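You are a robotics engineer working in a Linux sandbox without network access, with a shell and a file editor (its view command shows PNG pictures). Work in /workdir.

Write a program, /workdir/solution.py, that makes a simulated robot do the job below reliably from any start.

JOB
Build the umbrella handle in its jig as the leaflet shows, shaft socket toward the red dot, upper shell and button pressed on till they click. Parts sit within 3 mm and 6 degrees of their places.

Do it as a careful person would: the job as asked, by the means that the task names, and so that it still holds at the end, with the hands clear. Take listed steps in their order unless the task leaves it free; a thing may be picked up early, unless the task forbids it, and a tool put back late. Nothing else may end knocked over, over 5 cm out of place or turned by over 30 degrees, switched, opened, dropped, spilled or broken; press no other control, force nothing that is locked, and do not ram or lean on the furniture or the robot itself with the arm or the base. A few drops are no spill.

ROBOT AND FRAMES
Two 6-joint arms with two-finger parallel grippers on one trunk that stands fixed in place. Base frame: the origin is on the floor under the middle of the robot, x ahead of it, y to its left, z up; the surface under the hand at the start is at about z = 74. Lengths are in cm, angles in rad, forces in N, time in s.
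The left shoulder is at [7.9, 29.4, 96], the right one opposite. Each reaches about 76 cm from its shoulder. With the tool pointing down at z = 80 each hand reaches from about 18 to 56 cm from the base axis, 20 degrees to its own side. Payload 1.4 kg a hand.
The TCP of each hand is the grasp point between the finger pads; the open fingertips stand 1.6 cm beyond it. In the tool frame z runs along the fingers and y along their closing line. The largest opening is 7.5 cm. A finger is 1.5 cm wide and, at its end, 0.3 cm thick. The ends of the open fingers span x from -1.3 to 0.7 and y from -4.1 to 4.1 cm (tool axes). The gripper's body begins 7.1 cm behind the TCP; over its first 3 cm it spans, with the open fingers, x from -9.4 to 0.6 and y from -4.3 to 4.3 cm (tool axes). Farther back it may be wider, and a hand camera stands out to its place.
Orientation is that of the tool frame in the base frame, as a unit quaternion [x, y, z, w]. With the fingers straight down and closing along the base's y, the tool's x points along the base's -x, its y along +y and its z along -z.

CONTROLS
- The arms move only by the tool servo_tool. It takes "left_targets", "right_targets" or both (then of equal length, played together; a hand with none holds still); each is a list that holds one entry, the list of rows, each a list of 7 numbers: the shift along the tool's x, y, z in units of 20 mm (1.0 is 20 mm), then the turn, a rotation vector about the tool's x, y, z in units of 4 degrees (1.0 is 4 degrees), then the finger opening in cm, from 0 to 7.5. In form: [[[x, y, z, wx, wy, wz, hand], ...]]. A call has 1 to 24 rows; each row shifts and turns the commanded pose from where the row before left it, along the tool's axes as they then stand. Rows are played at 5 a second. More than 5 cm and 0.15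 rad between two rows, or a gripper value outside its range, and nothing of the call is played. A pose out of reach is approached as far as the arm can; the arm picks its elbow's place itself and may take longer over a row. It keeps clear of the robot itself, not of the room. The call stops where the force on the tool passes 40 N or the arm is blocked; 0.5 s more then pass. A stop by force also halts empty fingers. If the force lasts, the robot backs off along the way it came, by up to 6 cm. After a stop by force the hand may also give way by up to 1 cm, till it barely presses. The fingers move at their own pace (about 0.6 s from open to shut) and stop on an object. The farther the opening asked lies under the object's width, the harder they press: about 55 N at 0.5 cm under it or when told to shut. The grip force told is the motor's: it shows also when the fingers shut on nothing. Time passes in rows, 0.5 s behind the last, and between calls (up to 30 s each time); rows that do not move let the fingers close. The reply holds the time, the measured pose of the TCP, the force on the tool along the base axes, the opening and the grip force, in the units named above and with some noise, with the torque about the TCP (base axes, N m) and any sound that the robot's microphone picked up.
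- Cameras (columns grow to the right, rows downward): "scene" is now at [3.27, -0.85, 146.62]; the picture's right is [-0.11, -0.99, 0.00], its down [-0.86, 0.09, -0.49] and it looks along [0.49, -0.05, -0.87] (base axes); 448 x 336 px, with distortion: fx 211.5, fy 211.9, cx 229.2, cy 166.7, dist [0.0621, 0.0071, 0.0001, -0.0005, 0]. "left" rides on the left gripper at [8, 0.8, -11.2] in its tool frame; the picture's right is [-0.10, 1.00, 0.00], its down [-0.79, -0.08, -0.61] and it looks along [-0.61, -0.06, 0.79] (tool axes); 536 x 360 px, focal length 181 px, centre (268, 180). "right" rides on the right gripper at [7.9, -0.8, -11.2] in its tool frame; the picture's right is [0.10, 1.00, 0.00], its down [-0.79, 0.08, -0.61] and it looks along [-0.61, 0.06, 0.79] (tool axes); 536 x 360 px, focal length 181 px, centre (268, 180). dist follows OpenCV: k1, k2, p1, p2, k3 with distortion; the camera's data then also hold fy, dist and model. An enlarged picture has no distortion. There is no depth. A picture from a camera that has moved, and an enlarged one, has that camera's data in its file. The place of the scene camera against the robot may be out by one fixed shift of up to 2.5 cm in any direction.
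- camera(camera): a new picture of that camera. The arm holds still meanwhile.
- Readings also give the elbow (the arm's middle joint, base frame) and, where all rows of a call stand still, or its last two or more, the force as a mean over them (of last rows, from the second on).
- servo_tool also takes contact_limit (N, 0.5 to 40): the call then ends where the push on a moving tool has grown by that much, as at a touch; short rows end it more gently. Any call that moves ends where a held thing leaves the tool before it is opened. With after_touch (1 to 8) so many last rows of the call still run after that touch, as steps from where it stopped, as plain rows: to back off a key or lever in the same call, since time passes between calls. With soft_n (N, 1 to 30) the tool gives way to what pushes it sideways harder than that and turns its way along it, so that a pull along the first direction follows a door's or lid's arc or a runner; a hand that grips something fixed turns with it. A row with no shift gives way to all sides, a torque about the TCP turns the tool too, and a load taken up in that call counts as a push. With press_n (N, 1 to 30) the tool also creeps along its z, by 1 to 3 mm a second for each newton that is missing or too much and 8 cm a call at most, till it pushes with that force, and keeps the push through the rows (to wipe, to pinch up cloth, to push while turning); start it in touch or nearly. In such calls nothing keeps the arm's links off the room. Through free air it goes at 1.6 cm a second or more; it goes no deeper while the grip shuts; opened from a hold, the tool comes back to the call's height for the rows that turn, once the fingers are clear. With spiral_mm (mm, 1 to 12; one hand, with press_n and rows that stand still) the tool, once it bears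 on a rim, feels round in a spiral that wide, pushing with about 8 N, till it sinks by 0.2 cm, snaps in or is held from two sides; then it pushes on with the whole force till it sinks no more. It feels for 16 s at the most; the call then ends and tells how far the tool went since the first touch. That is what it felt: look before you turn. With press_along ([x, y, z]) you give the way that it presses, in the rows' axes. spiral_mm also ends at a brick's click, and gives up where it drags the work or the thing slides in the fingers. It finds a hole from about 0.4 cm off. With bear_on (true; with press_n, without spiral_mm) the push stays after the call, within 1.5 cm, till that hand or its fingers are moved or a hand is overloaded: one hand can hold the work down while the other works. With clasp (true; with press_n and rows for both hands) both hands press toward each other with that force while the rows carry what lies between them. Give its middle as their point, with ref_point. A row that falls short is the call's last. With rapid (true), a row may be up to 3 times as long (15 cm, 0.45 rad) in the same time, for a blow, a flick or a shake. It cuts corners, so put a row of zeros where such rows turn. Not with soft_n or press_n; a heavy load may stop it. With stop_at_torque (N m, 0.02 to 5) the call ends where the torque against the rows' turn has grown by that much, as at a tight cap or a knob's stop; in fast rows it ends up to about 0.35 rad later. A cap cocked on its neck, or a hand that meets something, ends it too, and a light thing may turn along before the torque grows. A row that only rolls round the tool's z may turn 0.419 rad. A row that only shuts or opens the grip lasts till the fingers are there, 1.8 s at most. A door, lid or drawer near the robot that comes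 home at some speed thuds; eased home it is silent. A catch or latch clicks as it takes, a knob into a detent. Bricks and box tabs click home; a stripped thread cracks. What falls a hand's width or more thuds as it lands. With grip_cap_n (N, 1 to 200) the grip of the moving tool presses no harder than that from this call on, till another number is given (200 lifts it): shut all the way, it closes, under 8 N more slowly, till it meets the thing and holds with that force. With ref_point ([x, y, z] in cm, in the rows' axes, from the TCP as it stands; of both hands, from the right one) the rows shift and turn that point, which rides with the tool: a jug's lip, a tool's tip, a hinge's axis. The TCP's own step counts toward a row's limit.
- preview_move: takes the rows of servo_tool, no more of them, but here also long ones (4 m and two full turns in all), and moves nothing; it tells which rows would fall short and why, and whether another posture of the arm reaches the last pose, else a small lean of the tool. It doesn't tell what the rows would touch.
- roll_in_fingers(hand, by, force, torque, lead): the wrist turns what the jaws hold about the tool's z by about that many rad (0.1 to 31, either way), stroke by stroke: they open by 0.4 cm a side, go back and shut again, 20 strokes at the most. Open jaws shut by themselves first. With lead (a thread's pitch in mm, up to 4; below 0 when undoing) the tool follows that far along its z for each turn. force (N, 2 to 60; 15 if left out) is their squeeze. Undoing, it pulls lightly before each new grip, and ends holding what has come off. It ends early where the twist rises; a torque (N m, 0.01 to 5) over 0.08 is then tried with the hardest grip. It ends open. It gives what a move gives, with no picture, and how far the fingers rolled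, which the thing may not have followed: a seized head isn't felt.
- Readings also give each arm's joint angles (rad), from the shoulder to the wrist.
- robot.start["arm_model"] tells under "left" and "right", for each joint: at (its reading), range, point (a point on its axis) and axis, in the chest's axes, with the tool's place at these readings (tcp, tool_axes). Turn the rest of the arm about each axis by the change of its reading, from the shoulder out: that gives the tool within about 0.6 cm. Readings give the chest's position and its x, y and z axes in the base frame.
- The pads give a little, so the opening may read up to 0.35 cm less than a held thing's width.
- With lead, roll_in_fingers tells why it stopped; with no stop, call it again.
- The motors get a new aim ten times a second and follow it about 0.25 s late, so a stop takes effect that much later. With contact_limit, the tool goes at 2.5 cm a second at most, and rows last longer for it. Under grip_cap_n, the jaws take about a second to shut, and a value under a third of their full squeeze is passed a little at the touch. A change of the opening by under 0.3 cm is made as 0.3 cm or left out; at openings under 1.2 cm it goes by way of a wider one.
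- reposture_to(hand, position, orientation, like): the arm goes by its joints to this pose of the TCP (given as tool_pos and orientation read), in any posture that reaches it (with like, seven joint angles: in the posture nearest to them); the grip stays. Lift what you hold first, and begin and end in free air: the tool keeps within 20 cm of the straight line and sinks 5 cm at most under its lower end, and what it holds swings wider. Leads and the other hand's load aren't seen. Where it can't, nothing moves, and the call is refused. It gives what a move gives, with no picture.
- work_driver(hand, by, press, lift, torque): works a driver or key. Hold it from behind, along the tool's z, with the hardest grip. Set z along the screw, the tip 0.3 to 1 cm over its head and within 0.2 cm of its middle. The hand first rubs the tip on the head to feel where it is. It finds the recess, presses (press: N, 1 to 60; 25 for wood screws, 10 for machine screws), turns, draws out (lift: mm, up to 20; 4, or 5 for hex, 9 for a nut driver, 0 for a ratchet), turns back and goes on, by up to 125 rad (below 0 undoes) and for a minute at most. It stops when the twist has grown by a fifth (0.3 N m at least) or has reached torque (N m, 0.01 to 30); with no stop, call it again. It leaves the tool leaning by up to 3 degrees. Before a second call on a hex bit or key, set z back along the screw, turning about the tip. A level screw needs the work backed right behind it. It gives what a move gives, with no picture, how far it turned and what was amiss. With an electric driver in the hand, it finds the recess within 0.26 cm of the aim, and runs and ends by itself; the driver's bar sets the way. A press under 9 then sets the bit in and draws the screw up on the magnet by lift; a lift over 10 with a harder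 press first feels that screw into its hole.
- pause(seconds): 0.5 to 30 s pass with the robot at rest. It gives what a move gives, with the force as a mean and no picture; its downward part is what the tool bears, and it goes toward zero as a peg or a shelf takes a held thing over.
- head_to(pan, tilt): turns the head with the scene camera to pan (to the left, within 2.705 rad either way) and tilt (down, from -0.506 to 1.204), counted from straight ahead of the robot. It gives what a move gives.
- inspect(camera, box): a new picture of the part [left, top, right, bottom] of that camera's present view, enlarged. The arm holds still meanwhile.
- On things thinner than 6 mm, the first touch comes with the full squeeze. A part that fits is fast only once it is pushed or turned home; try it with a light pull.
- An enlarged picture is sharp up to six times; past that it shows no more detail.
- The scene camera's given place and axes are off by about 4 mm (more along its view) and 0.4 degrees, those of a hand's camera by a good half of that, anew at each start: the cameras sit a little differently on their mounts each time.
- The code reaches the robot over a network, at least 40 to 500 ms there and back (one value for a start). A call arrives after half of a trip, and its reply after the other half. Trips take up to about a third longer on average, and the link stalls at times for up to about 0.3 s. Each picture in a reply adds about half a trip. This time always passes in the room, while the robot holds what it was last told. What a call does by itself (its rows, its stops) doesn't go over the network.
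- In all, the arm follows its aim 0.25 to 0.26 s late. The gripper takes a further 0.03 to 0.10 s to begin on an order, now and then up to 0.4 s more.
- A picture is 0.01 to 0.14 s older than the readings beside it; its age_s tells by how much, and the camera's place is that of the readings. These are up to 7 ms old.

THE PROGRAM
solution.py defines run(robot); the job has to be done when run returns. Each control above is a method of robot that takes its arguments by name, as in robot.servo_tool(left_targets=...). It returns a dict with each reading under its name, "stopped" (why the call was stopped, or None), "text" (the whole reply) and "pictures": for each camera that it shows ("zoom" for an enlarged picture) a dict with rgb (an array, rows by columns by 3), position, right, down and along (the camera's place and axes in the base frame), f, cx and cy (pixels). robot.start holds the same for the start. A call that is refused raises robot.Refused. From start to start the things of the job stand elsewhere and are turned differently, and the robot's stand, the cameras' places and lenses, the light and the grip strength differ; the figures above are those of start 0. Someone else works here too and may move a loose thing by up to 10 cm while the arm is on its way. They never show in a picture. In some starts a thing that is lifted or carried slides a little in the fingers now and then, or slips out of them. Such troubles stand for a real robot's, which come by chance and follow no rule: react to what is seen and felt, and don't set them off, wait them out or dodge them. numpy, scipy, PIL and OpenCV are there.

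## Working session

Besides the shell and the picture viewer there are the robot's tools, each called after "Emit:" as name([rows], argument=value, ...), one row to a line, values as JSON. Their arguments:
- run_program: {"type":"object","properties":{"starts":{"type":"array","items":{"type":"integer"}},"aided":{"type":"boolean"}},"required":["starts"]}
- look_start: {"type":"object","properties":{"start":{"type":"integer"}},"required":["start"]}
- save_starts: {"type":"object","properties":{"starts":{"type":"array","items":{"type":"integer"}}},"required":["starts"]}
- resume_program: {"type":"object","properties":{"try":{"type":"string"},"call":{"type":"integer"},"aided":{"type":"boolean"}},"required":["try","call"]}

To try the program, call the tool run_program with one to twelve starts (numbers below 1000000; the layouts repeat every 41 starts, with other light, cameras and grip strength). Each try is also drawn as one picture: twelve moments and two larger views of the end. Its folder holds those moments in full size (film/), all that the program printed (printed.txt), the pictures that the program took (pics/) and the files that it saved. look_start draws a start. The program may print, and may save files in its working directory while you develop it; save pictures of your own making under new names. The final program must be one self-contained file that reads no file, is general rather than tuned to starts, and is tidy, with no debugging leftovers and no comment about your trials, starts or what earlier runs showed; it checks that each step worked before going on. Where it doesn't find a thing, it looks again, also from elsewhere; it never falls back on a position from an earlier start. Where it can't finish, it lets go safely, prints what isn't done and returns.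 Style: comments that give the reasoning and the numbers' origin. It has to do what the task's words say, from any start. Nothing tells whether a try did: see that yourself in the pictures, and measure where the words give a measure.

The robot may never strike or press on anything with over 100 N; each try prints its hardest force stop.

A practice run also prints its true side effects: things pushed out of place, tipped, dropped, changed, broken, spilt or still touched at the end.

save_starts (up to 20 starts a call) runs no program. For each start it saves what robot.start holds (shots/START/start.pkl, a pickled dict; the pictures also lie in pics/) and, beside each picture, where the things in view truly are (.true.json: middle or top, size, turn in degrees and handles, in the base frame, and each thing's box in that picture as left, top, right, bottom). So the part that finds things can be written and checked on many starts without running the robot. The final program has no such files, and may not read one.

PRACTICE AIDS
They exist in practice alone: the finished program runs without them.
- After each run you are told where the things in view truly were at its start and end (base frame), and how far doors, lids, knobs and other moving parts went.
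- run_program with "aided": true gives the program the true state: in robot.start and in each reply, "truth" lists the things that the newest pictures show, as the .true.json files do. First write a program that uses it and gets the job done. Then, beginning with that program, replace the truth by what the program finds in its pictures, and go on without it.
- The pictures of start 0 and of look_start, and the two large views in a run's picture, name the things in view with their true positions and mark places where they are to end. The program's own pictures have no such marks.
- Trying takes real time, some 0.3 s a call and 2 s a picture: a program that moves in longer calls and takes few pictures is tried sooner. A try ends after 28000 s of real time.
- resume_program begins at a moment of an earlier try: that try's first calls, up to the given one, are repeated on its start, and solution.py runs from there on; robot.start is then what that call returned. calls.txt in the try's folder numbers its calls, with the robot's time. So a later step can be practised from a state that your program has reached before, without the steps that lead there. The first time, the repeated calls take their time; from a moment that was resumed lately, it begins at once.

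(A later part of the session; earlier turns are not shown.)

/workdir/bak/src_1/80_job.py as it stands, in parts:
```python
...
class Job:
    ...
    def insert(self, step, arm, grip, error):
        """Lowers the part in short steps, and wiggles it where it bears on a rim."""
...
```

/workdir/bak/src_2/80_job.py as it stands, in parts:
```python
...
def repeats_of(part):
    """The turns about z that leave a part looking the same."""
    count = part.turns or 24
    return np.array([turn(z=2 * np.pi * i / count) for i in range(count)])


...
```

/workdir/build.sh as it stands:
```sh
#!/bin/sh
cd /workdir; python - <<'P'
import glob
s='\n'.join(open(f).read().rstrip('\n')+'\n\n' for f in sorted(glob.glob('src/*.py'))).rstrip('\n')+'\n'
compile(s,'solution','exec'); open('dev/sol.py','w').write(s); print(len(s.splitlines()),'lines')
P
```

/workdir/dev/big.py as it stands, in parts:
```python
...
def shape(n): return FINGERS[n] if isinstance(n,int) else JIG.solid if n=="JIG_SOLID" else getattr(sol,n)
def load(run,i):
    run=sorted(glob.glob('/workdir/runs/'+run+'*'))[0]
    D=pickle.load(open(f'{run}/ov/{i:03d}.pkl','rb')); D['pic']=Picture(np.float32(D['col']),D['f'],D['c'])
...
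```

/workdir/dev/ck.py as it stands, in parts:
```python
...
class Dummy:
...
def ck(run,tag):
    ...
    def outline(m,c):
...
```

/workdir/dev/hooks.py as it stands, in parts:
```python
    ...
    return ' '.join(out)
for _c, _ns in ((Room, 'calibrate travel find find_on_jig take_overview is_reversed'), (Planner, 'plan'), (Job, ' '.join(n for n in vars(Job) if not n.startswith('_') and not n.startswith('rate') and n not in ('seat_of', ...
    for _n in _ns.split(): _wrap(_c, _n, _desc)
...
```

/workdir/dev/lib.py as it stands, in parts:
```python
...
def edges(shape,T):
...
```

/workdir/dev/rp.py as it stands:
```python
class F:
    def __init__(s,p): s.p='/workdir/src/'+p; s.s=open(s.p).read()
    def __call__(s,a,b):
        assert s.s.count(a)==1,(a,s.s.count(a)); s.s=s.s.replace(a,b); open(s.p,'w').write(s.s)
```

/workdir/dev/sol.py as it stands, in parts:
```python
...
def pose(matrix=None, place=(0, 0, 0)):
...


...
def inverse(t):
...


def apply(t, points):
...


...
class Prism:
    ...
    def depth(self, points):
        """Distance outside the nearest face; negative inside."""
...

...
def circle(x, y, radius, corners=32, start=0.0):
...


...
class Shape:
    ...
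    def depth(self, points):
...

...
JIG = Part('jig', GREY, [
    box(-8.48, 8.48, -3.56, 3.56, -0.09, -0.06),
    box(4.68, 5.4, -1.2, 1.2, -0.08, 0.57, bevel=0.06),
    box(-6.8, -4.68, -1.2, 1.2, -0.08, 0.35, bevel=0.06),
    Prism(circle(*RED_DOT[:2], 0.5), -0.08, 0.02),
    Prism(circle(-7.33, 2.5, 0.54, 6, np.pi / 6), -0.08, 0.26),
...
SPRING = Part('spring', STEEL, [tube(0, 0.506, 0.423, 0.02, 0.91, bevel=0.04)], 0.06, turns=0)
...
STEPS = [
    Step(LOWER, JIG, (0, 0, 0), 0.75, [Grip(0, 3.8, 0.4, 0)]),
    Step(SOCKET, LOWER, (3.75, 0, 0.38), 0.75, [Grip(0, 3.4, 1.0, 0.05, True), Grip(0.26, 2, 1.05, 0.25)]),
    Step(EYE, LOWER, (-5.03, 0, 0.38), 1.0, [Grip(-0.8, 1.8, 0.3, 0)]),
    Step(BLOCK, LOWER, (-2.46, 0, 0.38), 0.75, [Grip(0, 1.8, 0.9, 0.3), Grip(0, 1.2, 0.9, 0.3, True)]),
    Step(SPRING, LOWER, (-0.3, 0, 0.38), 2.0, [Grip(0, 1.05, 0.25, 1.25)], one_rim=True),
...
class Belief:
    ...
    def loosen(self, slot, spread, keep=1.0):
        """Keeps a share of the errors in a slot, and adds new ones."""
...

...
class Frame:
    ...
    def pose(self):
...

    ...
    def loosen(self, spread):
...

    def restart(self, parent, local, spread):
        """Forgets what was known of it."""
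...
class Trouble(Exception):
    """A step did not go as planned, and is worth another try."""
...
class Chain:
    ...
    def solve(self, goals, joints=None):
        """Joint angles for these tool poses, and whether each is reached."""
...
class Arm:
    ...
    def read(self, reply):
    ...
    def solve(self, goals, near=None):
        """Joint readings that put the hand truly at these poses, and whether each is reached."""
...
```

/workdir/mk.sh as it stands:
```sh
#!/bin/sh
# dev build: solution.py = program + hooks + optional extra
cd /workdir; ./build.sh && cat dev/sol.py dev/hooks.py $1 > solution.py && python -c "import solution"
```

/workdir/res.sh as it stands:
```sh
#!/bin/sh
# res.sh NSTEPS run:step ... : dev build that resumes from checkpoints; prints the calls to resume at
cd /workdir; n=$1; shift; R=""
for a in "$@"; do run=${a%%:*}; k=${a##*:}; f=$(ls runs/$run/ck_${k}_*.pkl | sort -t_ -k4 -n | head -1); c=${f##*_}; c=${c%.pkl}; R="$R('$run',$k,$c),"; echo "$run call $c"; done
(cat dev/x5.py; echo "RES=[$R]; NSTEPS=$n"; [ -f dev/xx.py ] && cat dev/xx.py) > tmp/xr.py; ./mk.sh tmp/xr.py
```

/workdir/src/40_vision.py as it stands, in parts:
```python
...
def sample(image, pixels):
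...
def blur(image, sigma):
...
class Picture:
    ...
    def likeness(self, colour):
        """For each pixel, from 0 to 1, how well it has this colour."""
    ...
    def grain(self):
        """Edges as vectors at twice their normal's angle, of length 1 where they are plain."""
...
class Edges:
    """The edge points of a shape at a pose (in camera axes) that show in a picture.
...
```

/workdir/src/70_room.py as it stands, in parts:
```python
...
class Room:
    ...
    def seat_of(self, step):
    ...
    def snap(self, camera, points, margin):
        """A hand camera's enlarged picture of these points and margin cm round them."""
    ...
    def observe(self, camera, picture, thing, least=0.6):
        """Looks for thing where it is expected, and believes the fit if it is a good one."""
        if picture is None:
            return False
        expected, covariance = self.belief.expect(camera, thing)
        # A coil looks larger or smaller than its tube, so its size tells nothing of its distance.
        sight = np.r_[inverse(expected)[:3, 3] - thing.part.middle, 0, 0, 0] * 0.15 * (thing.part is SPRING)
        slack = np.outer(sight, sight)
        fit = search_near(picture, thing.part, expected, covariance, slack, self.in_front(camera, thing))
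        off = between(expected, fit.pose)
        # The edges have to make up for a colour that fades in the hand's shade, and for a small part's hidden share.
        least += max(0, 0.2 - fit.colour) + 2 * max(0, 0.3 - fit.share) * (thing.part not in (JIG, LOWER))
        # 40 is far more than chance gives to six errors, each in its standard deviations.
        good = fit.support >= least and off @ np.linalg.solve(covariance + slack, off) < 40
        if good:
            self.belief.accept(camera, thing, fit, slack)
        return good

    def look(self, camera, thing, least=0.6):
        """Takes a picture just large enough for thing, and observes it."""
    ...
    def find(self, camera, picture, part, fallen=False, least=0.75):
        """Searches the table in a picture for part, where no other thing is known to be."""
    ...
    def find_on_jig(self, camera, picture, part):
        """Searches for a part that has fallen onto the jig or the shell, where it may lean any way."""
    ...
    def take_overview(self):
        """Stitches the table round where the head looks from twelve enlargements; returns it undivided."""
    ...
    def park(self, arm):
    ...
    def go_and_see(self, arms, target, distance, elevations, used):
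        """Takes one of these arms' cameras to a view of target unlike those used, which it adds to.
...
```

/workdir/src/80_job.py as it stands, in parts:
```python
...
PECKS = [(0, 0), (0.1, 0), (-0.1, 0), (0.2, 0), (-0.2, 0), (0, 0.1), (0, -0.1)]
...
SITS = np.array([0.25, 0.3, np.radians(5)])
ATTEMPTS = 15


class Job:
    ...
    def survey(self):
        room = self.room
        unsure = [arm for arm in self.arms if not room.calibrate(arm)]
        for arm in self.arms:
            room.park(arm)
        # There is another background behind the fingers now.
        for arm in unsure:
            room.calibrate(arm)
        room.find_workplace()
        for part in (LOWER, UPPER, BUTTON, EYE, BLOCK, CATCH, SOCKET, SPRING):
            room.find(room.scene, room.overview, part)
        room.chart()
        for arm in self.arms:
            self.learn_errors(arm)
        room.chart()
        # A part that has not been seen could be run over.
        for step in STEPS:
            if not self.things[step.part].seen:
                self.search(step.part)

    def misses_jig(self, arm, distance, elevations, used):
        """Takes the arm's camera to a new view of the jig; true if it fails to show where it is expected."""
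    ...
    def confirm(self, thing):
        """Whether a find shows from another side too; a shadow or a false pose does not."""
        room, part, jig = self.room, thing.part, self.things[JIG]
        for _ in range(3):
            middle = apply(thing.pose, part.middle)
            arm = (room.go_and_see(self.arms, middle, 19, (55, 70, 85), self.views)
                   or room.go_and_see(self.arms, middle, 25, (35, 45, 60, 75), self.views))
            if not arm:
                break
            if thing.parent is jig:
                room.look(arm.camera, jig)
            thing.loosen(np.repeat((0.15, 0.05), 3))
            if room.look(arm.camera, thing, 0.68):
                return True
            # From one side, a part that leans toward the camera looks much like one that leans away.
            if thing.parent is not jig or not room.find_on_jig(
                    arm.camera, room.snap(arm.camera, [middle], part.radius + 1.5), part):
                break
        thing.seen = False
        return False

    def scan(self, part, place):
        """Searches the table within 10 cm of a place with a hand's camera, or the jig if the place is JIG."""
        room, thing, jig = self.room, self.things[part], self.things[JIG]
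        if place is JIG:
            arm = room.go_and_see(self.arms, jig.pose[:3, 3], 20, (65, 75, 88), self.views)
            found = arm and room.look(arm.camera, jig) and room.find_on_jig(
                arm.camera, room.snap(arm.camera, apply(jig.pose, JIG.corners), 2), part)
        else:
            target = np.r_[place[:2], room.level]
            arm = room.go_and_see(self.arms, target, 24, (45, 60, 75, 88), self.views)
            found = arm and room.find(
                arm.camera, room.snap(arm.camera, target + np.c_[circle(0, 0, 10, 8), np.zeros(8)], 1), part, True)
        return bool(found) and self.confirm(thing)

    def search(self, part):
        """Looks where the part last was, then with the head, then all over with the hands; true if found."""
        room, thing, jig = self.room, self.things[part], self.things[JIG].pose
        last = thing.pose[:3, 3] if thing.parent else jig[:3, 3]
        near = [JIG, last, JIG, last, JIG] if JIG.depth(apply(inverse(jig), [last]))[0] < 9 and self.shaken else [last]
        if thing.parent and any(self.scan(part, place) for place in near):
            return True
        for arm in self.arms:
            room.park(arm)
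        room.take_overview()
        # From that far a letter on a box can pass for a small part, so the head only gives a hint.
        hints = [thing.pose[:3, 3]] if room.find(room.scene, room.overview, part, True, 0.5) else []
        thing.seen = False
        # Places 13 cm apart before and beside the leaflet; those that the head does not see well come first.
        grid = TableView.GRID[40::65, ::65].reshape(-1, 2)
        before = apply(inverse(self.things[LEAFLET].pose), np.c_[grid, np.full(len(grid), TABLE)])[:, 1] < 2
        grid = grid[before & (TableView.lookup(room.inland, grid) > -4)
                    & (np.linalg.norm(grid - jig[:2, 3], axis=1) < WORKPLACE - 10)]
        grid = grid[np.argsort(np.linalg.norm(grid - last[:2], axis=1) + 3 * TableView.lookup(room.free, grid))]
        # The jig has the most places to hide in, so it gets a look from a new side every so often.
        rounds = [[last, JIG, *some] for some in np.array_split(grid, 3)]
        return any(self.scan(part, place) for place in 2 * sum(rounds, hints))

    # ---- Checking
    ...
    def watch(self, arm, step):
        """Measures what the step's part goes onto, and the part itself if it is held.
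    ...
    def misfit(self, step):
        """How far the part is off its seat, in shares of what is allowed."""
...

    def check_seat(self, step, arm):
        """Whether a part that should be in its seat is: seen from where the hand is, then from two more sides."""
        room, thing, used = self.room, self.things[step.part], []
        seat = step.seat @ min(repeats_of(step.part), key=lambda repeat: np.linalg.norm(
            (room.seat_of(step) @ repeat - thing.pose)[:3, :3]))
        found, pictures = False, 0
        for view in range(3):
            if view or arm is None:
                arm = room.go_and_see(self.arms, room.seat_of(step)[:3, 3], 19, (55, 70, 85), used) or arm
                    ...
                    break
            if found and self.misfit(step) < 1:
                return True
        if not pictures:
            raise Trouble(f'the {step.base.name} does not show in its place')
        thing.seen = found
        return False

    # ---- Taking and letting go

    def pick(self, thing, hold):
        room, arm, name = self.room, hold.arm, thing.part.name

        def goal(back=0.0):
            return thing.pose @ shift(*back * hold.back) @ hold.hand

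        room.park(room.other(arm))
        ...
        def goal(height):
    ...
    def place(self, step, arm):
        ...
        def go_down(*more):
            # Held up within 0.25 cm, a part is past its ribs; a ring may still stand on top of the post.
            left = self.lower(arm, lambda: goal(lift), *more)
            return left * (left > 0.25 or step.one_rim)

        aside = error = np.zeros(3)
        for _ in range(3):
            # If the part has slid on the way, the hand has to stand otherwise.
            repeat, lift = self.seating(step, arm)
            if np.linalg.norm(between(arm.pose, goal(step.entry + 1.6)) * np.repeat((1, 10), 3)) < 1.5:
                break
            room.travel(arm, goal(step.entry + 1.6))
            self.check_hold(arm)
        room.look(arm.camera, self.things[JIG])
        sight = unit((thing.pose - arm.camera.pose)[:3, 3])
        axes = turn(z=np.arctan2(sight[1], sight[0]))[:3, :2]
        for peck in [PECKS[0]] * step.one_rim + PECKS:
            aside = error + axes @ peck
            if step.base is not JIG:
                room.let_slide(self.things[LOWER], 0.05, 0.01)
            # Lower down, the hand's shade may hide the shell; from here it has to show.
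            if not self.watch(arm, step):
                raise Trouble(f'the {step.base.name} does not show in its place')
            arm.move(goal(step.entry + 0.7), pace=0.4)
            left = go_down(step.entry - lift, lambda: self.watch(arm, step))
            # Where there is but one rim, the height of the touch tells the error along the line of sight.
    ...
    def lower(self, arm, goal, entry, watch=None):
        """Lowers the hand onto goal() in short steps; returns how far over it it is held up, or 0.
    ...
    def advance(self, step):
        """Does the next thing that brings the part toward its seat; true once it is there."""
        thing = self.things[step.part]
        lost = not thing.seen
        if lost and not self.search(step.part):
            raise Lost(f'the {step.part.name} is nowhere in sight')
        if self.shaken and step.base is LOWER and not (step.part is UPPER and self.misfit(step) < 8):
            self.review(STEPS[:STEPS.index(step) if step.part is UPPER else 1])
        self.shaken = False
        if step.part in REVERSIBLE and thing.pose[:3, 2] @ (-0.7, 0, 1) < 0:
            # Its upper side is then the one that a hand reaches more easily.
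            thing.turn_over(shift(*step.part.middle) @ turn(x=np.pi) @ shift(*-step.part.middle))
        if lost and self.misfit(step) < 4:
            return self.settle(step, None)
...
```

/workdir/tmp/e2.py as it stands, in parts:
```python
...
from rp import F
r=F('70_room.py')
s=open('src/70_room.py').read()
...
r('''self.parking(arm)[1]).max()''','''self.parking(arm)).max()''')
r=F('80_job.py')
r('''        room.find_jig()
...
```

```bash
cd /workdir; cat > tmp/e3.py <<'P'
import sys; sys.path.insert(0,'dev')
from rp import F
r=F('80_job.py')
s=open('src/80_job.py').read()
def sec(a,b): 
    s=open('src/80_job.py').read(); return s[s.index(a):s.index(b)]
r('''ATTEMPTS = 15
''','''# How far a part that was let go over its seat is likely to be off it: if all went well, and if it is caught.
SEATED, CAUGHT = np.array([(0.08, 0.08, 0.15, 0.04, 0.04, 0.04), (0.25, 0.25, 0.45, 0.2, 0.2, 0.2)])
ATTEMPTS = 15
''')
r('''                self.search(step.part)

''','''                self.search(step)

''')
r('''            if thing.parent is jig:
                room.look(arm.camera, jig)
''','''            on_jig = thing.parent is not room.table
            if on_jig:
                room.look(arm.camera, jig)
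''')
r('''            if thing.parent is not jig or not room.find_on_jig(
                    arm.camera, room.snap(arm.camera, [middle], part.radius + 1.5), part):
''','''            if not on_jig or not room.find_on_jig(arm.camera, room.snap(arm.camera, [middle], part.radius + 1.5), part):
''')
r(sec('    def scan(self','        for arm in self.arms:\n            room.park(arm)\n        room.take_overview()'),
'''    def scan_table(self, part, place):
        """Searches the table within 10 cm of a place with a hand's camera."""
        room, target = self.room, np.r_[place[:2], self.room.level]
        arm = room.go_and_see(self.arms, target, 24, (45, 60, 75, 88), self.views)
        ring = target + np.c_[circle(0, 0, 10, 8), np.zeros(8)]
        return arm and room.find(arm.camera, room.snap(arm.camera, ring, 1), part, True)

    def scan_jig(self, step):
        """Searches the jig and the shell with a hand's camera."""
        room, jig = self.room, self.things[JIG]
        arm = room.go_and_see(self.arms, jig.pose[:3, 3], 20, (65, 75, 88), self.views)
        if not arm or not room.look(arm.camera, jig):
            return False
        picture = room.snap(arm.camera, apply(jig.pose, JIG.corners), 2)
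        # Once its turn has come, the part may have fallen into its seat, where little of it shows.
        if self.done.issuperset(STEPS[:STEPS.index(step)]) and self.shows_at_seat(step, arm.camera, picture, SEATED):
            return True
        return room.find_on_jig(arm.camera, picture, step.part)

    def scan(self, step, place):
        """Whether the step's part is found round a place on the table, or on the jig if the place is JIG."""
        found = self.scan_jig(step) if place is JIG else self.scan_table(step.part, place)
        return bool(found) and self.confirm(self.things[step.part])

    def search(self, step):
        """Looks where the part last was, then with the head, then all over with the hands; true if found."""
        room, part = self.room, step.part
        thing, jig = self.things[part], self.things[JIG].pose
        last = thing.pose[:3, 3] if thing.parent else jig[:3, 3]
        off_jig = JIG.depth(apply(inverse(jig), [last]))[0]
        # What has slipped from a hand may have flown on for 9 cm.
        near = [JIG, last, JIG, last, JIG] if off_jig < 9 * self.shaken else [last]
        if thing.parent and any(self.scan(step, place) for place in near):
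            return True
''')
r('''        return any(self.scan(part, place) for place in 2 * sum(rounds, hints))
''','''        return any(self.scan(step, place) for place in 2 * sum(rounds, hints))
''')
r('''        if lost and not self.search(step.part):
''','''        if lost and not self.search(step):
''')
r(sec('    def check_seat(self','    # ---- Taking and letting go'),
'''    def shows_at_seat(self, step, camera, picture, doubt):
        """Forgets where the part was, and looks for it within that doubt of its seat."""
        room, thing = self.room, self.things[step.part]
        repeat = min(repeats_of(step.part), key=lambda repeat: np.linalg.norm(
            (room.seat_of(step) @ repeat - thing.pose)[:3, :3]))
        thing.restart(self.things[step.base], step.seat @ repeat, doubt)
        thing.seen = room.observe(camera, picture, thing, 0.68)
        return thing.seen

    def shows_again(self, thing, camera, picture, doubt):
        thing.loosen(doubt)
        return self.room.observe(camera, picture, thing, 0.68)

    def check_seat(self, step, arm):
        """Whether a part that should be in its seat is: seen from where the hand is, then from two more sides."""
        room, thing, used = self.room, self.things[step.part], []
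        # The views in a row that agree on where the part is, and how many have to.
        agreed, needed, pictures = 0, 1, 0
        for view in range(3):
            if view or arm is None:
                arm = room.go_and_see(self.arms, room.seat_of(step)[:3, 3], 19, (55, 70, 85), used) or arm
            if arm is None:
                break
            room.look(arm.camera, self.things[JIG])
            picture = self.watch(arm, step)
            if not picture:
                continue
            pictures += 1
            if agreed and any(self.shows_again(thing, arm.camera, picture, 0.4 * doubt) for doubt in (SEATED, CAUGHT)):
                agreed += 1
            else:
                agreed = int(any(self.shows_at_seat(step, arm.camera, picture, doubt) for doubt in (SEATED, CAUGHT)))
            if agreed >= needed and self.misfit(step) < 1:
                return True
            if agreed:
                # It takes two views to outweigh one that has shown it off its seat.
                needed = 2
        if not pictures:
            raise Trouble(f'the {step.base.name} does not show in its place')
        return False

''')
r('''            # Held up within 0.25 cm, a part is past its ribs; a ring may still stand on top of the post.
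            left = self.lower(arm, lambda: goal(lift), *more)
            return left * (left > 0.25 or step.one_rim)
''','''            left = self.lower(arm, lambda: goal(lift), *more)
            # Snaps hold a part up by under 0.3 cm. If it is held up a little each time, that is the fingers on a rib.
            caught = lift + left > 0.3 and (step.one_rim or tries < 2)
            return left * (caught or left > 0.25)
''')
r('''        for peck in [PECKS[0]] * step.one_rim + PECKS:
''','''        for tries, peck in enumerate([PECKS[0]] * step.one_rim + PECKS):
''')
r=F('70_room.py')
r('''        # 40 is far more than chance gives to six errors, each in its standard deviations.
        good = fit.support >= least and off @ np.linalg.solve(covariance + slack, off) < 40
''','''        # 40 is far more than chance gives to six errors, each in its standard deviations.
        likely = off @ np.linalg.solve(covariance + slack, off) < 40
        # With no trace of the colour, the edges are some other thing's.
        good = likely and fit.support >= least and fit.colour > 0.04
''')
P
python tmp/e3.py; sed -i "s/'advance', 'settle', 'has_clicked')/'advance', 'settle', 'has_clicked', 'shows_again', 'scan_table', 'scan_jig')/" dev/hooks.py; ./mk.sh; awk 'length>120{print FILENAME": "FNR": "length}' src/*.py; grep -n "col 0.0[0-4]" runs/04[5]*/log.txt runs/03[69]*/log.txt runs/041*/log.txt| grep " ok " | cut -c1-130; awk '/CHECKPOINT 4/{f=1} f' runs/045_start107/log.txt | sed -n '126,400p' | grep -E '#|>> (pick|plan|draw|search|confirm)|TROUBLE|misfit|<< (scan|search) True' | grep -v ' jig  ' | cut -c1-150 | head -50
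```

```text
2576 lines
runs/045_start107/log.txt:469:[ 300   466.8] #165 right spring       ok  sup 0.97 col 0.00 share 0.84 chi  23.5 d 16 off [-0.693  
runs/041_start76/log.txt:459:[ 308   527.6] #132 left  spring       ok  sup 0.84 col 0.03 share 0.24 chi   8.3 d 15 off [ 0.733 -0
runs/041_start76/log.txt:461:[ 310   529.2] #133 left  spring       ok  sup 0.79 col 0.03 share 0.24 chi   1.4 d 16 off [ 1.399 -0
runs/041_start76/log.txt:463:[ 312   531.0] #134 left  spring       ok  sup 0.88 col 0.03 share 0.20 chi   0.8 d 16 off [ 1.392 -0
runs/041_start76/log.txt:465:[ 314   532.6] #135 left  spring       ok  sup 0.79 col 0.02 share 0.14 chi   0.7 d 16 off [ 1.137 -0
runs/041_start76/log.txt:467:[ 316   534.3] #136 left  spring       ok  sup 0.82 col 0.03 share 0.14 chi   0.9 d 17 off [ 1.813 -0
[ 346   570.0] >> confirm spring
[ 350   586.0] #181 left  spring       BAD sup 0.34 col 0.36 share 1.00 chi   1.2 d 17 off [-0.048  0.456  0.426] [-0.2 -0.4  0. ] 
[ 357   607.9] #183 left  spring       ok  sup 0.83 col 0.83 share 1.00 chi   0.0 d 14 off [-0.355  0.045  0.004] [-0.2  0.6  0. ] 
[ 357   607.9] >> confirm spring
[ 360   619.1] #185 left  spring       BAD sup 0.58 col 0.55 share 1.00 chi  45.7 d 15 off [-2.199 -1.188  0.211] [2.3 0.  0.1] 
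[ 368   650.2] >> confirm spring
[ 371   661.5] #186 left  spring       BAD sup 0.35 col 0.54 share 0.78 chi   0.5 d 17 off [-0.076  0.235  0.036] [ 1.4  0.5 -1.1] 
[ 390   730.9] >> confirm spring
[ 392   737.0] #188 left  spring       BAD sup 0.39 col 0.16 share 1.00 chi   0.5 d 18 off [ 0.257 -0.565 -0.422] [-0.3  1.8  0. ] 
[ 411   803.7] #190 right spring       ok  sup 1.00 col 0.97 share 0.16 chi   0.7 d 18 off [ 0.142  0.252 -0.016] [-1.1 -4.1 -0. ] 
[ 411   803.7] >> confirm spring
[ 418   834.3] #192 left  spring       ok  sup 0.75 col 0.68 share 0.76 chi   8.4 d 15 off [ 0.591  1.138 -0.487] [-11.9   5.5  -0.2] 
[ 418   834.3] << scan True
[ 418   834.3] << search True
[ 418   834.3]    misfit spring 12.48 [-1.061  2.532 -0.469] [ -11.2  -82.8 -144.1]
[ 418   834.3] >> plan spring
[ 418   834.3] >> pick spring left w1.05 LOOSE pitch 58 cost 11.4
[ 422   856.6] #193 left  spring       BAD sup 0.56 col 0.63 share 0.93 chi   0.6 d 17 off [-0.105  0.032  0.122] [-0.5  0.3  0.4] 
[ 423   856.6] #194 left  spring       ok  sup 0.79 col 0.98 share 0.48 chi   3.6 d 18 off [ 0.019 -0.342  0.035] [ 5.3 -1.4 -0. ] 
[ 425   859.4] #195 left  spring       ok  sup 1.00 col 0.98 share 0.19 chi   3.7 d 15 off [0.683 1.119 0.076] [ 0.8 -0.1 -0.1] 
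[ 427   861.7] #196 left  spring       ok  sup 0.92 col 0.97 share 0.31 chi   0.4 d 16 off [-0.192 -0.459  0.029] [ 0.3 -0.   0.3] 
[ 429   863.5] #197 left  spring       BAD sup 0.00 col 0.00 share 0.00 chi   0.7 d 16 off [-0.418 -1.013 -0.067] [-0.  -0.   0.1] 
[ 430   863.5] #198 left  spring       ok  sup 1.00 col 0.98 share 0.23 chi   0.1 d 15 off [-0.232 -0.484 -0.067] [-0.5  0.2 -0.1] 
[ 430   863.5] << TROUBLE in pick the fingers are held up over the spring
[ 436   880.2] >> plan spring
[ 436   880.2] >> draw_near spring left [44.5 21.7 77.5]
[ 440   911.5] #200 left  spring       BAD sup 0.38 col 0.89 share 0.66 chi   4.0 d 16 off [ 0.695  0.463 -0.121] [0.4 0.9 0.2] 
[ 441   911.5] #201 left  spring       BAD sup 0.48 col 0.69 share 0.95 chi   7.7 d 15 off [ 1.518  0.482 -0.312] [2.4 1.8 0.1] 
[ 441   911.5] << TROUBLE in draw_near the spring is not where it was
[ 446   922.0] >> search spring
[ 468   964.3] >> confirm spring
[ 471   975.9] #203 left  spring       BAD sup 0.00 col 0.00 share 0.00 chi  20.4 d 16 off [ 0.584  0.905 -0.666] [ 2.8 -2.4 15.7] 
[ 479  1001.7] #205 left  spring       ok  sup 0.73 col 0.93 share 1.00 chi   0.0 d 17 off [-0.04   0.058  0.001] [-0.  -0.2 -0. ] 
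[ 479  1001.7] >> confirm spring
[ 484  1020.6] #207 left  spring       BAD sup 0.38 col 0.70 share 1.00 chi  34.8 d 15 off [-0.195  2.757  2.141] [ 1.  -2.6 -0.2] 
[ 488  1040.4] >> confirm spring
[ 491  1049.5] #208 left  spring       BAD sup 0.19 col 0.19 share 1.00 chi   5.1 d 16 off [-0.653  0.58  -0.012] [ 0.8 -1.  -0.2] 
[ 508  1115.5] >> confirm spring
[ 510  1122.2] #209 right spring       BAD sup 0.43 col 0.74 share 1.00 chi   0.9 d 17 off [0.275 0.574 0.106] [ 1.8 -0.7 -0.1] 
[ 514  1132.3] #211 right spring       ok  sup 0.92 col 0.91 share 1.00 chi   0.1 d 17 off [ 0.528 -0.269 -0.025] [0.5 1.  0.1] 
[ 514  1132.3] >> confirm spring
[ 522  1163.1] #213 left  spring       BAD sup 0.50 col 0.89 share 1.00 chi   8.6 d 17 off [-0.628  0.087  0.479] [-0.5 -2.3  0.8] 
[ 523  1163.1] #214 left  spring       ok  sup 0.74 col 0.74 share 0.66 chi   0.3 d 16 off [-0.323  0.242 -0.   ] [-0.   0.1  0. ] 
[ 527  1177.6] #216 left  spring       BAD sup 0.64 col 0.49 share 1.00 chi  12.3 d 17 off [-0.757  0.68   0.139] [ 4.5 -0.9 -0.1] 
[ 550  1264.9] #218 left  spring       ok  sup 0.68 col 0.97 share 1.00 chi   0.0 d 13 off [0.018 0.141 0.   ] [-0.  -0.1  0. ] 
[ 550  1264.9] >> confirm spring
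```

```bash
cd /workdir/dev; cat > f11.py <<'P'
from big import *
import re
def rough(D):
    pic=D['pic']; e=Edges(pic,D['shape'],D['fit'],D['oth'])
    if e.count<10 or not e.outline.any(): return None
    T=D['fit']; r=0.506*pic.f/T[2,3]
    inside=(e.pixels-0.3*r*e.normals)[e.outline]
    g=np.linalg.norm(sample(pic.grain(),inside),axis=1)
    dx,dy=(cv2.Sobel(pic.tone[...,0],-1,*o)/8 for o in ((1,0),(0,1)))
    s=sample(blur(np.hypot(dx,dy)/pic.tone[...,0],max(0.1*r,0.7)),inside)*r
    return np.median(g),np.median(s),r
out={}
for d in sorted(glob.glob('/workdir/runs/045_*')+glob.glob('/workdir/runs/044_start0')+glob.glob('/workdir/runs/041_*')):
    L=open(d+'/log.txt').read(); v=[]
    for m in re.finditer(r'#(\d+) (\w+) +spring +ok ',L):
        i=int(m.group(1)); D=load(d.split('/')[-1],i); x=rough(D)
        if x: v.append((i,*x))
    if not v: continue
    a=np.array(v); print(d[-12:],len(a),'g',np.percentile(a[:,1],[0,10,50]).round(2),'s',np.percentile(a[:,2],[0,10,50]).round(2),'low',[(int(i),round(float(g),2),round(float(s),2),int(r)) for i,g,s,r in v if s<0.8 or g<0.3])
P
python f11.py
```

```text
/041_start64 18 g [0.57 0.6  0.71] s [3.47 3.6  4.36] low []
/041_start68 19 g [0.56 0.57 0.64] s [2.55 3.02 4.05] low []
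/041_start69 23 g [0.44 0.5  0.58] s [2.98 3.65 4.43] low []
/041_start70 14 g [0.48 0.54 0.63] s [4.15 4.58 5.24] low []
/041_start72 27 g [0.56 0.67 0.72] s [2.91 2.99 3.49] low []
/041_start73 17 g [0.52 0.53 0.57] s [3.59 4.79 5.83] low []
/041_start75 17 g [0.54 0.59 0.69] s [3.15 3.46 4.19] low []
/041_start76 37 g [0.51 0.63 0.76] s [1.01 1.7  5.39] low []
/041_start79 16 g [0.62 0.67 0.75] s [3.75 4.62 7.06] low []
s/044_start0 38 g [0.02 0.42 0.59] s [0.11 1.49 3.15] low [(254, 0.03, 0.24, 36), (270, 0.02, 0.11, 21)]
045_start102 19 g [0.55 0.57 0.63] s [3.16 4.69 5.5 ] low []
045_start107 35 g [0.07 0.09 0.57] s [0.19 0.28 0.67] low [(183, 0.25, 0.39, 8), (190, 0.45, 0.23, 6), (192, 0.07, 0.28, 35), (194, 0.08, 0.35, 30), (195, 0.17, 0.67, 36), (196, 0.09, 0.55, 34), (198, 0.12, 0.58, 35), (205, 0.64, 0.4, 7), (211, 0.38, 0.19, 7), (214, 0.11, 0.35, 33), (218, 0.36, 0.42, 15), (223, 0.39, 0.31, 10), (229, 0.07, 0.35, 33), (232, 0.22, 0.54, 28), (235, 0.65, 0.37, 6), (238, 0.08, 0.3, 35), (241, 0.09, 0.34, 32), (244, 0.09, 0.22, 29)]
045_start112 17 g [0.68 0.71 0.78] s [3.52 3.65 5.27] low []
/045_start77 16 g [0.57 0.57 0.64] s [2.6  3.11 4.21] low []
/045_start80 17 g [0.61 0.65 0.73] s [4.99 5.78 7.58] low []
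/045_start82 18 g [0.59 0.63 0.8 ] s [3.85 4.27 5.88] low []
/045_start89 18 g [0.4  0.44 0.54] s [2.3  2.41 2.78] low []
/045_start93 20 g [0.61 0.63 0.7 ] s [2.85 4.01 4.87] low []
/045_start98 16 g [0.56 0.63 0.67] s [3.28 3.88 5.66] low []
/045_start99 17 g [0.51 0.58 0.66] s [2.71 4.05 5.32] low []
```

```bash
cd /workdir/dev; cat > f12.py <<'P'
from ck import *
def rough(pic,T,scale=1):
    e=Edges(pic,SPRING,T)
    r=0.506*pic.f/T[2,3]
    inside=(e.pixels-0.3*r*e.normals)[e.outline]
    dx,dy=(cv2.Sobel(pic.tone[...,0],-1,*o)/8 for o in ((1,0),(0,1)))
    a=np.hypot(dx,dy)/pic.tone[...,0]
    return round(float(np.median(sample(blur(a,max(0.1*r,0.7)),inside))*r),2), round(float(np.median(sample(a,inside))*r),2),round(float(r),1)
out=[]
for d in sorted(glob.glob('/workdir/runs/04[15]_*')+glob.glob('/workdir/runs/03[69]_*')):
    try: job=ck(d.split('/')[-1],0)
    except Exception as e: continue
    room=job.room
    if not room.find(room.scene,room.overview,SPRING): print('nf',d); continue
    out.append(rough(room.overview,inverse(room.scene.pose)@room.things[SPRING].pose))
print(sorted(out))
P
python f12.py
```

```text
nf /workdir/runs/039_start64
[(0.48, 0.51, 6.0), (0.5, 0.45, 4.9), (0.5, 0.51, 6.3), (0.51, 0.49, 6.3), (0.52, 0.52, 5.4), (0.53, 0.47, 6.0), (0.55, 0.53, 5.2), (0.55, 0.54, 7.3), (0.55, 0.56, 5.8), (0.57, 0.59, 5.5), (0.63, 0.71, 5.4), (0.66, 0.58, 6.8), (0.68, 0.67, 7.0), (0.7, 0.54, 7.7), (0.7, 0.67, 7.3), (0.72, 0.63, 8.0), (0.73, 0.69, 5.8), (0.75, 0.75, 5.7), (0.76, 0.69, 7.2), (0.76, 0.71, 7.6), (0.76, 0.75, 6.5), (0.77, 0.72, 6.4), (0.77, 0.78, 7.1), (0.81, 0.77, 7.9), (0.81, 0.86, 6.5), (0.82, 0.74, 6.5), (0.82, 0.75, 7.0), (0.83, 0.78, 7.0), (0.85, 0.84, 7.0), (0.86, 0.71, 8.1), (0.88, 0.86, 7.2), (0.89, 0.87, 8.2), (0.92, 0.92, 6.3),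 (0.92, 0.97, 6.9), (0.97, 0.96, 6.3), (1.02, 0.93, 6.7), (1.07, 1.01, 8.6), (1.08, 1.1, 7.5), (1.17, 1.22, 7.0)]
```

```bash
cd /workdir; cat > tmp/e4.py <<'P'
import sys; sys.path.insert(0,'dev')
from rp import F
r=F('40_vision.py')
r('''    def grain(self):
''','''    def roughness(self):
        """For each pixel, by what share the brightness changes from one pixel to the next."""
        if 'roughness' not in self.cache:
            light = np.log(self.tone[..., 0])
            self.cache['roughness'] = np.hypot(*(cv2.Sobel(light, -1, *order) / 8 for order in ((1, 0), (0, 1))))
        return self.cache['roughness']

    def grain(self):
''')
r('''            inside = (edges.pixels - 2 * edges.normals)[edges.outline]
            self.colour = sample(picture.likeness(shape.colour), inside).mean()
''','''            rim, out = edges.pixels[edges.outline], edges.normals[edges.outline]
            self.colour = sample(picture.likeness(shape.colour), rim - 2 * out).mean()
            if shape is SPRING:
                # The jig's blocks are steel too, but smooth; 1.5 mm inside its rim a coil has light and dark turns.
                inside = rim - 0.15 * picture.f / self.pose[2, 3] * out
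                self.support *= min(1, np.median(sample(picture.roughness(), inside)) / 0.04)
''')
P
python tmp/e4.py; ./mk.sh; cd dev; cat > f11.py <<'P'
from big import *
import re
def rough(D):
    pic=D['pic']; e=Edges(pic,D['shape'],D['fit'],D['oth'])
    if e.count<10 or not e.outline.any(): return None
    inside=(e.pixels-0.15*pic.f/D['fit'][2,3]*e.normals)[e.outline]
    return np.median(sample(pic.roughness(),inside))
for d in sorted(glob.glob('/workdir/runs/04[145]_*')+glob.glob('/workdir/runs/03[69]_*')):
    L=open(d+'/log.txt').read(); v=[]
    for m in re.finditer(r'#(\d+) (\w+) +spring +ok ',L):
        i=int(m.group(1)); D=load(d.split('/')[-1],i); x=rough(D)
        if x: v.append((i,x))
    if not v: continue
    a=np.array(v); print(d[-12:],np.percentile(a[:,1],[0,50]).round(3),[(int(i),round(float(s),3)) for i,s in v if s<0.05],end='; ')
P
python f11.py
```

```text
2587 lines
/036_start44 [0.096 0.117] []; /036_start45 [0.073 0.112] []; /036_start47 [0.061 0.152] []; /036_start49 [0.086 0.163] []; /036_start50 [0.078 0.132] []; /036_start51 [0.105 0.141] []; /036_start53 [0.072 0.119] []; /036_start54 [0.064 0.085] []; /036_start55 [0.088 0.142] []; /036_start56 [0.027 0.093] [(156, 0.027), (190, 0.043), (192, 0.04)]; /039_start42 [0.043 0.168] [(188, 0.043)]; /039_start43 [0.071 0.104] []; /039_start46 [0.037 0.133] [(203, 0.037)]; /039_start59 [0.074 0.102] []; /039_start60 [0.086 0.148] []; /039_start62 [0.063 0.117] []; /039_start63 [0.103 0.164] []; /039_start64 [0.035 0.035] [(21, 0.035)]; /039_start65 [0.028 0.096] [(146, 0.028)]; /039_start67 [0.065 0.15 ] []; /041_start64 [0.041 0.111] [(144, 0.041)]; /041_start68 [0.062 0.116] []; /041_start69 [0.084 0.126] []; /041_start70 [0.111 0.141] []; /041_start72 [0.069 0.147] []; /041_start73 [0.097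 0.151] []; /041_start75 [0.064 0.103] []; /041_start76 [0.027 0.123] [(132, 0.027), (133, 0.031), (134, 0.049)]; /041_start79 [0.15  0.209] []; s/044_start0 [0.002 0.099] [(254, 0.004), (270, 0.002)]; s/044_start7 [0.068 0.092] []; 045_start102 [0.094 0.146] []; 045_start107 [0.007 0.05 ] [(183, 0.024), (190, 0.03), (192, 0.008), (194, 0.011), (195, 0.015), (196, 0.009), (198, 0.008), (211, 0.02), (214, 0.008), (218, 0.019), (223, 0.021), (226, 0.044), (229, 0.007), (232, 0.012), (238, 0.009), (241, 0.007), (244, 0.008)]; 045_start112 [0.094 0.15 ] []; /045_start77 [0.067 0.119] []; /045_start80 [0.143 0.248] []; /045_start82 [0.091 0.192] []; /045_start89 [0.043 0.068] [(212, 0.043)]; /045_start93 [0.061 0.137] []; /045_start98 [0.099 0.19 ] []; /045_start99 [0.07  0.162] []; 
```

```bash
cd /workdir; cat > tmp/e5.py <<'P'
import sys; sys.path.insert(0,'dev')
from rp import F
r=F('40_vision.py')
r('''        """For each pixel, by what share the brightness changes from one pixel to the next."""
''','''        """Round each pixel, by what share the brightness changes from one pixel to the next."""
''')
r('''            self.cache['roughness'] = np.hypot(*(cv2.Sobel(light, -1, *order) / 8 for order in ((1, 0), (0, 1))))
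''','''            self.cache['roughness'] = blur(np.hypot(*np.gradient(light)), 2.5)
''')
P
python tmp/e5.py; ./mk.sh; cd dev; sed -i 's/s<0.05/s<0.065/' f11.py; python f11.py; python f9.py | cut -c1-140
```

```text
2587 lines
/036_start44 [0.124 0.157] []; /036_start45 [0.122 0.159] []; /036_start47 [0.102 0.188] []; /036_start49 [0.091 0.176] []; /036_start50 [0.12  0.164] []; /036_start51 [0.138 0.183] []; /036_start53 [0.091 0.136] []; /036_start54 [0.076 0.114] []; /036_start55 [0.118 0.184] []; /036_start56 [0.08  0.127] []; /039_start42 [0.12  0.179] []; /039_start43 [0.083 0.128] []; /039_start46 [0.129 0.19 ] []; /039_start59 [0.107 0.152] []; /039_start60 [0.114 0.19 ] []; /039_start62 [0.09  0.149] []; /039_start63 [0.126 0.193] []; /039_start64 [0.064 0.064] [(21, 0.064)]; /039_start65 [0.091 0.163] []; /039_start67 [0.092 0.186] []; /041_start64 [0.103 0.144] []; /041_start68 [0.084 0.137] []; /041_start69 [0.114 0.153] []; /041_start70 [0.146 0.193] []; /041_start72 [0.095 0.158] []; /041_start73 [0.14 0.2 ] []; /041_start75 [0.117 0.146] []; /041_start76 [0.027 0.152] [(132, 0.027), (133, 0.035), (134, 0.05), (135, 0.054), (136, 0.056)]; /041_start79 [0.153 0.247] []; s/044_start0 [0.005 0.121] [(254, 0.005), (270, 0.009)]; s/044_start7 [0.085 0.123] []; 045_start102 [0.122 0.175] []; 045_start107 [0.008 0.069] [(190, 0.053), (192, 0.008), (194, 0.012), (195, 0.016), (196, 0.014), (198, 0.014), (211, 0.053), (214, 0.012), (218, 0.036), (223, 0.047), (226, 0.044), (229, 0.01), (232, 0.02), (235, 0.059), (238, 0.009), (241, 0.01), (244, 0.008)]; 045_start112 [0.124 0.182] []; /045_start77 [0.111 0.146] []; /045_start80 [0.181 0.265] []; /045_start82 [0.126 0.199] []; /045_start89 [0.065 0.09 ] [(212, 0.065)]; /045_start93 [0.113 0.175] []; /045_start98 [0.132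 0.19 ] []; /045_start99 [0.099 0.188] []; 041_start64 15 ['low 1 0.0', 'upp 1 0.0', 'but 1 0.2', 'str 1 0.0', 'loc 1 0.0', 'cat 1 0.0', 'sha 1 0.0', 'spr 1 0.1'] 0.3
041_start68 15 ['low 1 0.0', 'upp 1 0.0', 'but 1 0.1', 'str 1 0.0', 'loc 1 0.0', 'cat 1 0.0', 'sha 1 0.0', 'spr 1 0.0'] 0.3
041_start76 14 ['low 1 0.0', 'upp 1 0.0', 'but 1 0.1', 'str 1 0.0', 'loc 1 0.0', 'cat 1 0.0', 'sha 1 0.0', 'spr 1 0.0'] 0.3
039_start42 11 ['low 1 0.0', 'upp 1 0.0', 'but 1 0.1', 'str 1 0.0', 'loc 1 0.0', 'cat 1 0.0', 'sha 1 0.0', 'spr 1 0.0'] 0.3
036_start44 12 ['low 1 0.0', 'upp 1 0.0', 'but 1 0.1', 'str 1 0.0', 'loc 1 0.0', 'cat 1 0.0', 'sha 1 0.0', 'spr 1 0.0'] 0.3
036_start53 11 ['low 1 0.0', 'upp 1 0.0', 'but 1 0.0', 'str 1 0.0', 'loc 1 0.0', 'cat 1 0.0', 'sha 1 0.0', 'spr 1 0.0'] 0.3
044_start0 12 ['low 1 0.0', 'upp 1 0.0', 'but 1 0.1', 'str 1 0.0', 'loc 1 0.0', 'cat 1 0.0', 'sha 1 0.0', 'spr 1 0.0'] 0.3
041_start79 14 ['low 1 0.0', 'upp 1 0.0', 'but 1 0.0', 'str 1 0.0', 'loc 1 0.0', 'cat 1 0.0', 'sha 1 0.0', 'spr 1 0.1'] 0.3
```

```bash
cd /workdir; sed -i 's|picture.roughness(), inside)) / 0.04)|picture.roughness(), inside)) / 0.05)|' src/40_vision.py; cp -r src bak/src_12; ./res.sh 1 045_start107:4 045_start89:3
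```

```text
045_start107 call 254
045_start89 call 287
2587 lines
```

Emit:
resume_program(try="045_start107", call=254)

```text
start 107: the program ran to its end; ended at 491 s after 55 calls; force stops 0; side effects: none; picture: runs/046_start107/film.png
truly, at the start (base frame, cm): blue lower shell middle [32.2, 14.3, 75.2], turned -85.0 degrees; cream shaft socket middle [37.9, 5.5, 75.0], turned -109.0 degrees; steel spring middle [19.6, 13.3, 74.4], turned 52.0 degrees; white catch middle [45.9, 4.3, 74.5], turned -153.0 degrees; yellow lock block middle [49.9, -12.0, 74.8], turned 20.0 degrees; black strap eye middle [46.3, -1.4, 74.5], turned 62.0 degrees; blue upper shell middle [56.2, 7.0, 75.0], turned -6.0 degrees; red button middle [68.4, 1.8, 74.6], turned 162.0 degrees; blue parts box middle [59.4, -19.8, 76.0], turned -41.0 degrees; leaflet middle [57.9, 32.1, 87.3], turned -44.0 degrees; yellow parts box middle [66.5, -12.7, 76.0], turned -48.0 degrees
truly, at the end (base frame, cm): blue lower shell middle [44.1, 18.0, 76.2], turned -45.0 degrees; cream shaft socket middle [46.8, 15.4, 76.4], turned -45.0 degrees; steel spring middle [43.9, 18.2, 75.8], turned -66.0 degrees; yellow lock block middle [42.5, 19.7, 76.2], turned 135.0 degrees; black strap eye middle [40.6, 21.6, 75.9], turned -45.0 degrees; blue upper shell middle [56.2, 7.0, 75.0], turned -6.0 degrees
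truly, parts that move: small brown carton left bottom flap turns from 90 (shut) to 0 (open) degrees: 0 at the start, 0 to 0 on the way, 0 at the end; small brown carton front bottom flap turns from 90 (shut) to 0 (open) degrees: 0 at the start, 0 to 0 on the way, 0 at the end; small brown carton left wall turns from 90 (shut) to 0 (open) degrees: 2 at the start, 2 to 2 on the way, 2 at the end
resumed 045_start107 4 254
done ['lower shell', 'shaft socket', 'strap eye', 'lock block', 'spring']
calls 309 clock 491 real 137 cpu 8
```

Emit:
resume_program(try="045_start89", call=287)

```text
start 89: the program ran to its end; ended at 563 s after 50 calls; force stops 0; side effects: none; picture: runs/047_start89/film.png
truly, at the start (base frame, cm): blue lower shell middle [25.3, 19.4, 75.2], turned 138.0 degrees; cream shaft socket middle [34.3, 12.0, 75.0], turned 7.0 degrees; white catch middle [32.9, 20.6, 74.5], turned 26.0 degrees; yellow lock block middle [20.1, 17.3, 74.8], turned 148.0 degrees; black strap eye middle [54.4, 2.7, 74.5], turned 85.0 degrees; blue upper shell middle [49.3, -3.7, 75.0], turned 130.0 degrees; red button middle [36.9, 4.9, 74.6], turned 2.0 degrees; leaflet middle [58.5, 32.5, 87.3], turned -47.0 degrees; blue parts box middle [59.4, -19.8, 76.0], turned -41.0 degrees
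truly, at the end (base frame, cm): blue lower shell middle [44.2, 18.0, 76.2], turned -46.0 degrees; cream shaft socket middle [46.8, 15.4, 76.4], turned -46.0 degrees; white catch middle [32.9, 20.6, 74.5], turned 26.0 degrees; yellow lock block middle [42.5, 19.8, 76.2], turned 134.0 degrees; black strap eye middle [40.6, 21.6, 75.9], turned -45.0 degrees; blue upper shell middle [49.3, -3.7, 75.0], turned 130.0 degrees; red button middle [36.9, 4.9, 74.6], turned 2.0 degrees
truly, parts that move: small brown carton left bottom flap turns from 90 (shut) to 0 (open) degrees: 0 at the start, 0 to 0 on the way, 0 at the end; small brown carton front bottom flap turns from 90 (shut) to 0 (open) degrees: 0 at the start, 0 to 0 on the way, 0 at the end; small brown carton left wall turns from 90 (shut) to 0 (open) degrees: 2 at the start, 2 to 2 on the way, 2 at the end; small brown carton left top flap turns from 90 (shut) to 0 (open) degrees: 0 at the start, 0 to 0 on the way, 0 at the end
resumed 045_start89 3 287
done ['lower shell', 'shaft socket', 'strap eye', 'lock block']
calls 337 clock 562 real 99 cpu 8
```

```bash
cd /workdir; grep -E '<< lower|sweep|check_seat|misfit|spring +(ok|BAD)' runs/046_start107/log.txt | tail -9 | cut -c1-150; grep -E '<< lower|sweep|check_seat|misfit' runs/047_start89/log.txt | cut -c1-150; ./mk.sh
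```

```text
[ 294   460.5] #161 right spring       ok  sup 0.94 col 0.63 share 0.63 chi   0.1 d 15 off [-0.44  -0.029 -0.106] [-0.   0.1 -0.1] 
[ 296   463.2] << lower 0.0
[ 297   463.2] #163 right spring       ok  sup 0.84 col 0.51 share 0.64 chi   0.2 d 15 off [-0.217 -0.015 -0.058] [-0.1 -0.1  0.1] 
[ 300   468.1] >> check_seat spring right
[ 302   468.1] #166 right spring       BAD sup 0.00 col 0.00 share 0.00 chi   0.3 d 16 off [-0.91  -0.074 -0.523] [-0.2 -0.4  0.1] 
[ 302   468.1] #167 right spring       BAD sup 0.71 col 0.07 share 0.88 chi   5.3 d 14 off [ 0.725 -0.131  1.184] [  6.1 -13.5   1.4] 
[ 306   476.3] #170 right spring       ok  sup 0.82 col 0.29 share 0.52 chi   0.8 d 17 off [0.18  0.095 0.226] [-1.2  0.2 -0.1] 
[ 306   476.3]    misfit spring 0.24 [-0.034 -0.045 -0.021] [ -0.8   1.1 -90.1]
[ 306   476.3] << check_seat True
[ 328   541.4] << lower 0.0
[ 332   547.3] >> check_seat lock block left
[ 334   547.3]    misfit lock block 0.45 [-0.041  0.014  0.135] [  -0.4   -1.4 -179.5]
[ 334   547.3] << check_seat True
2587 lines
```

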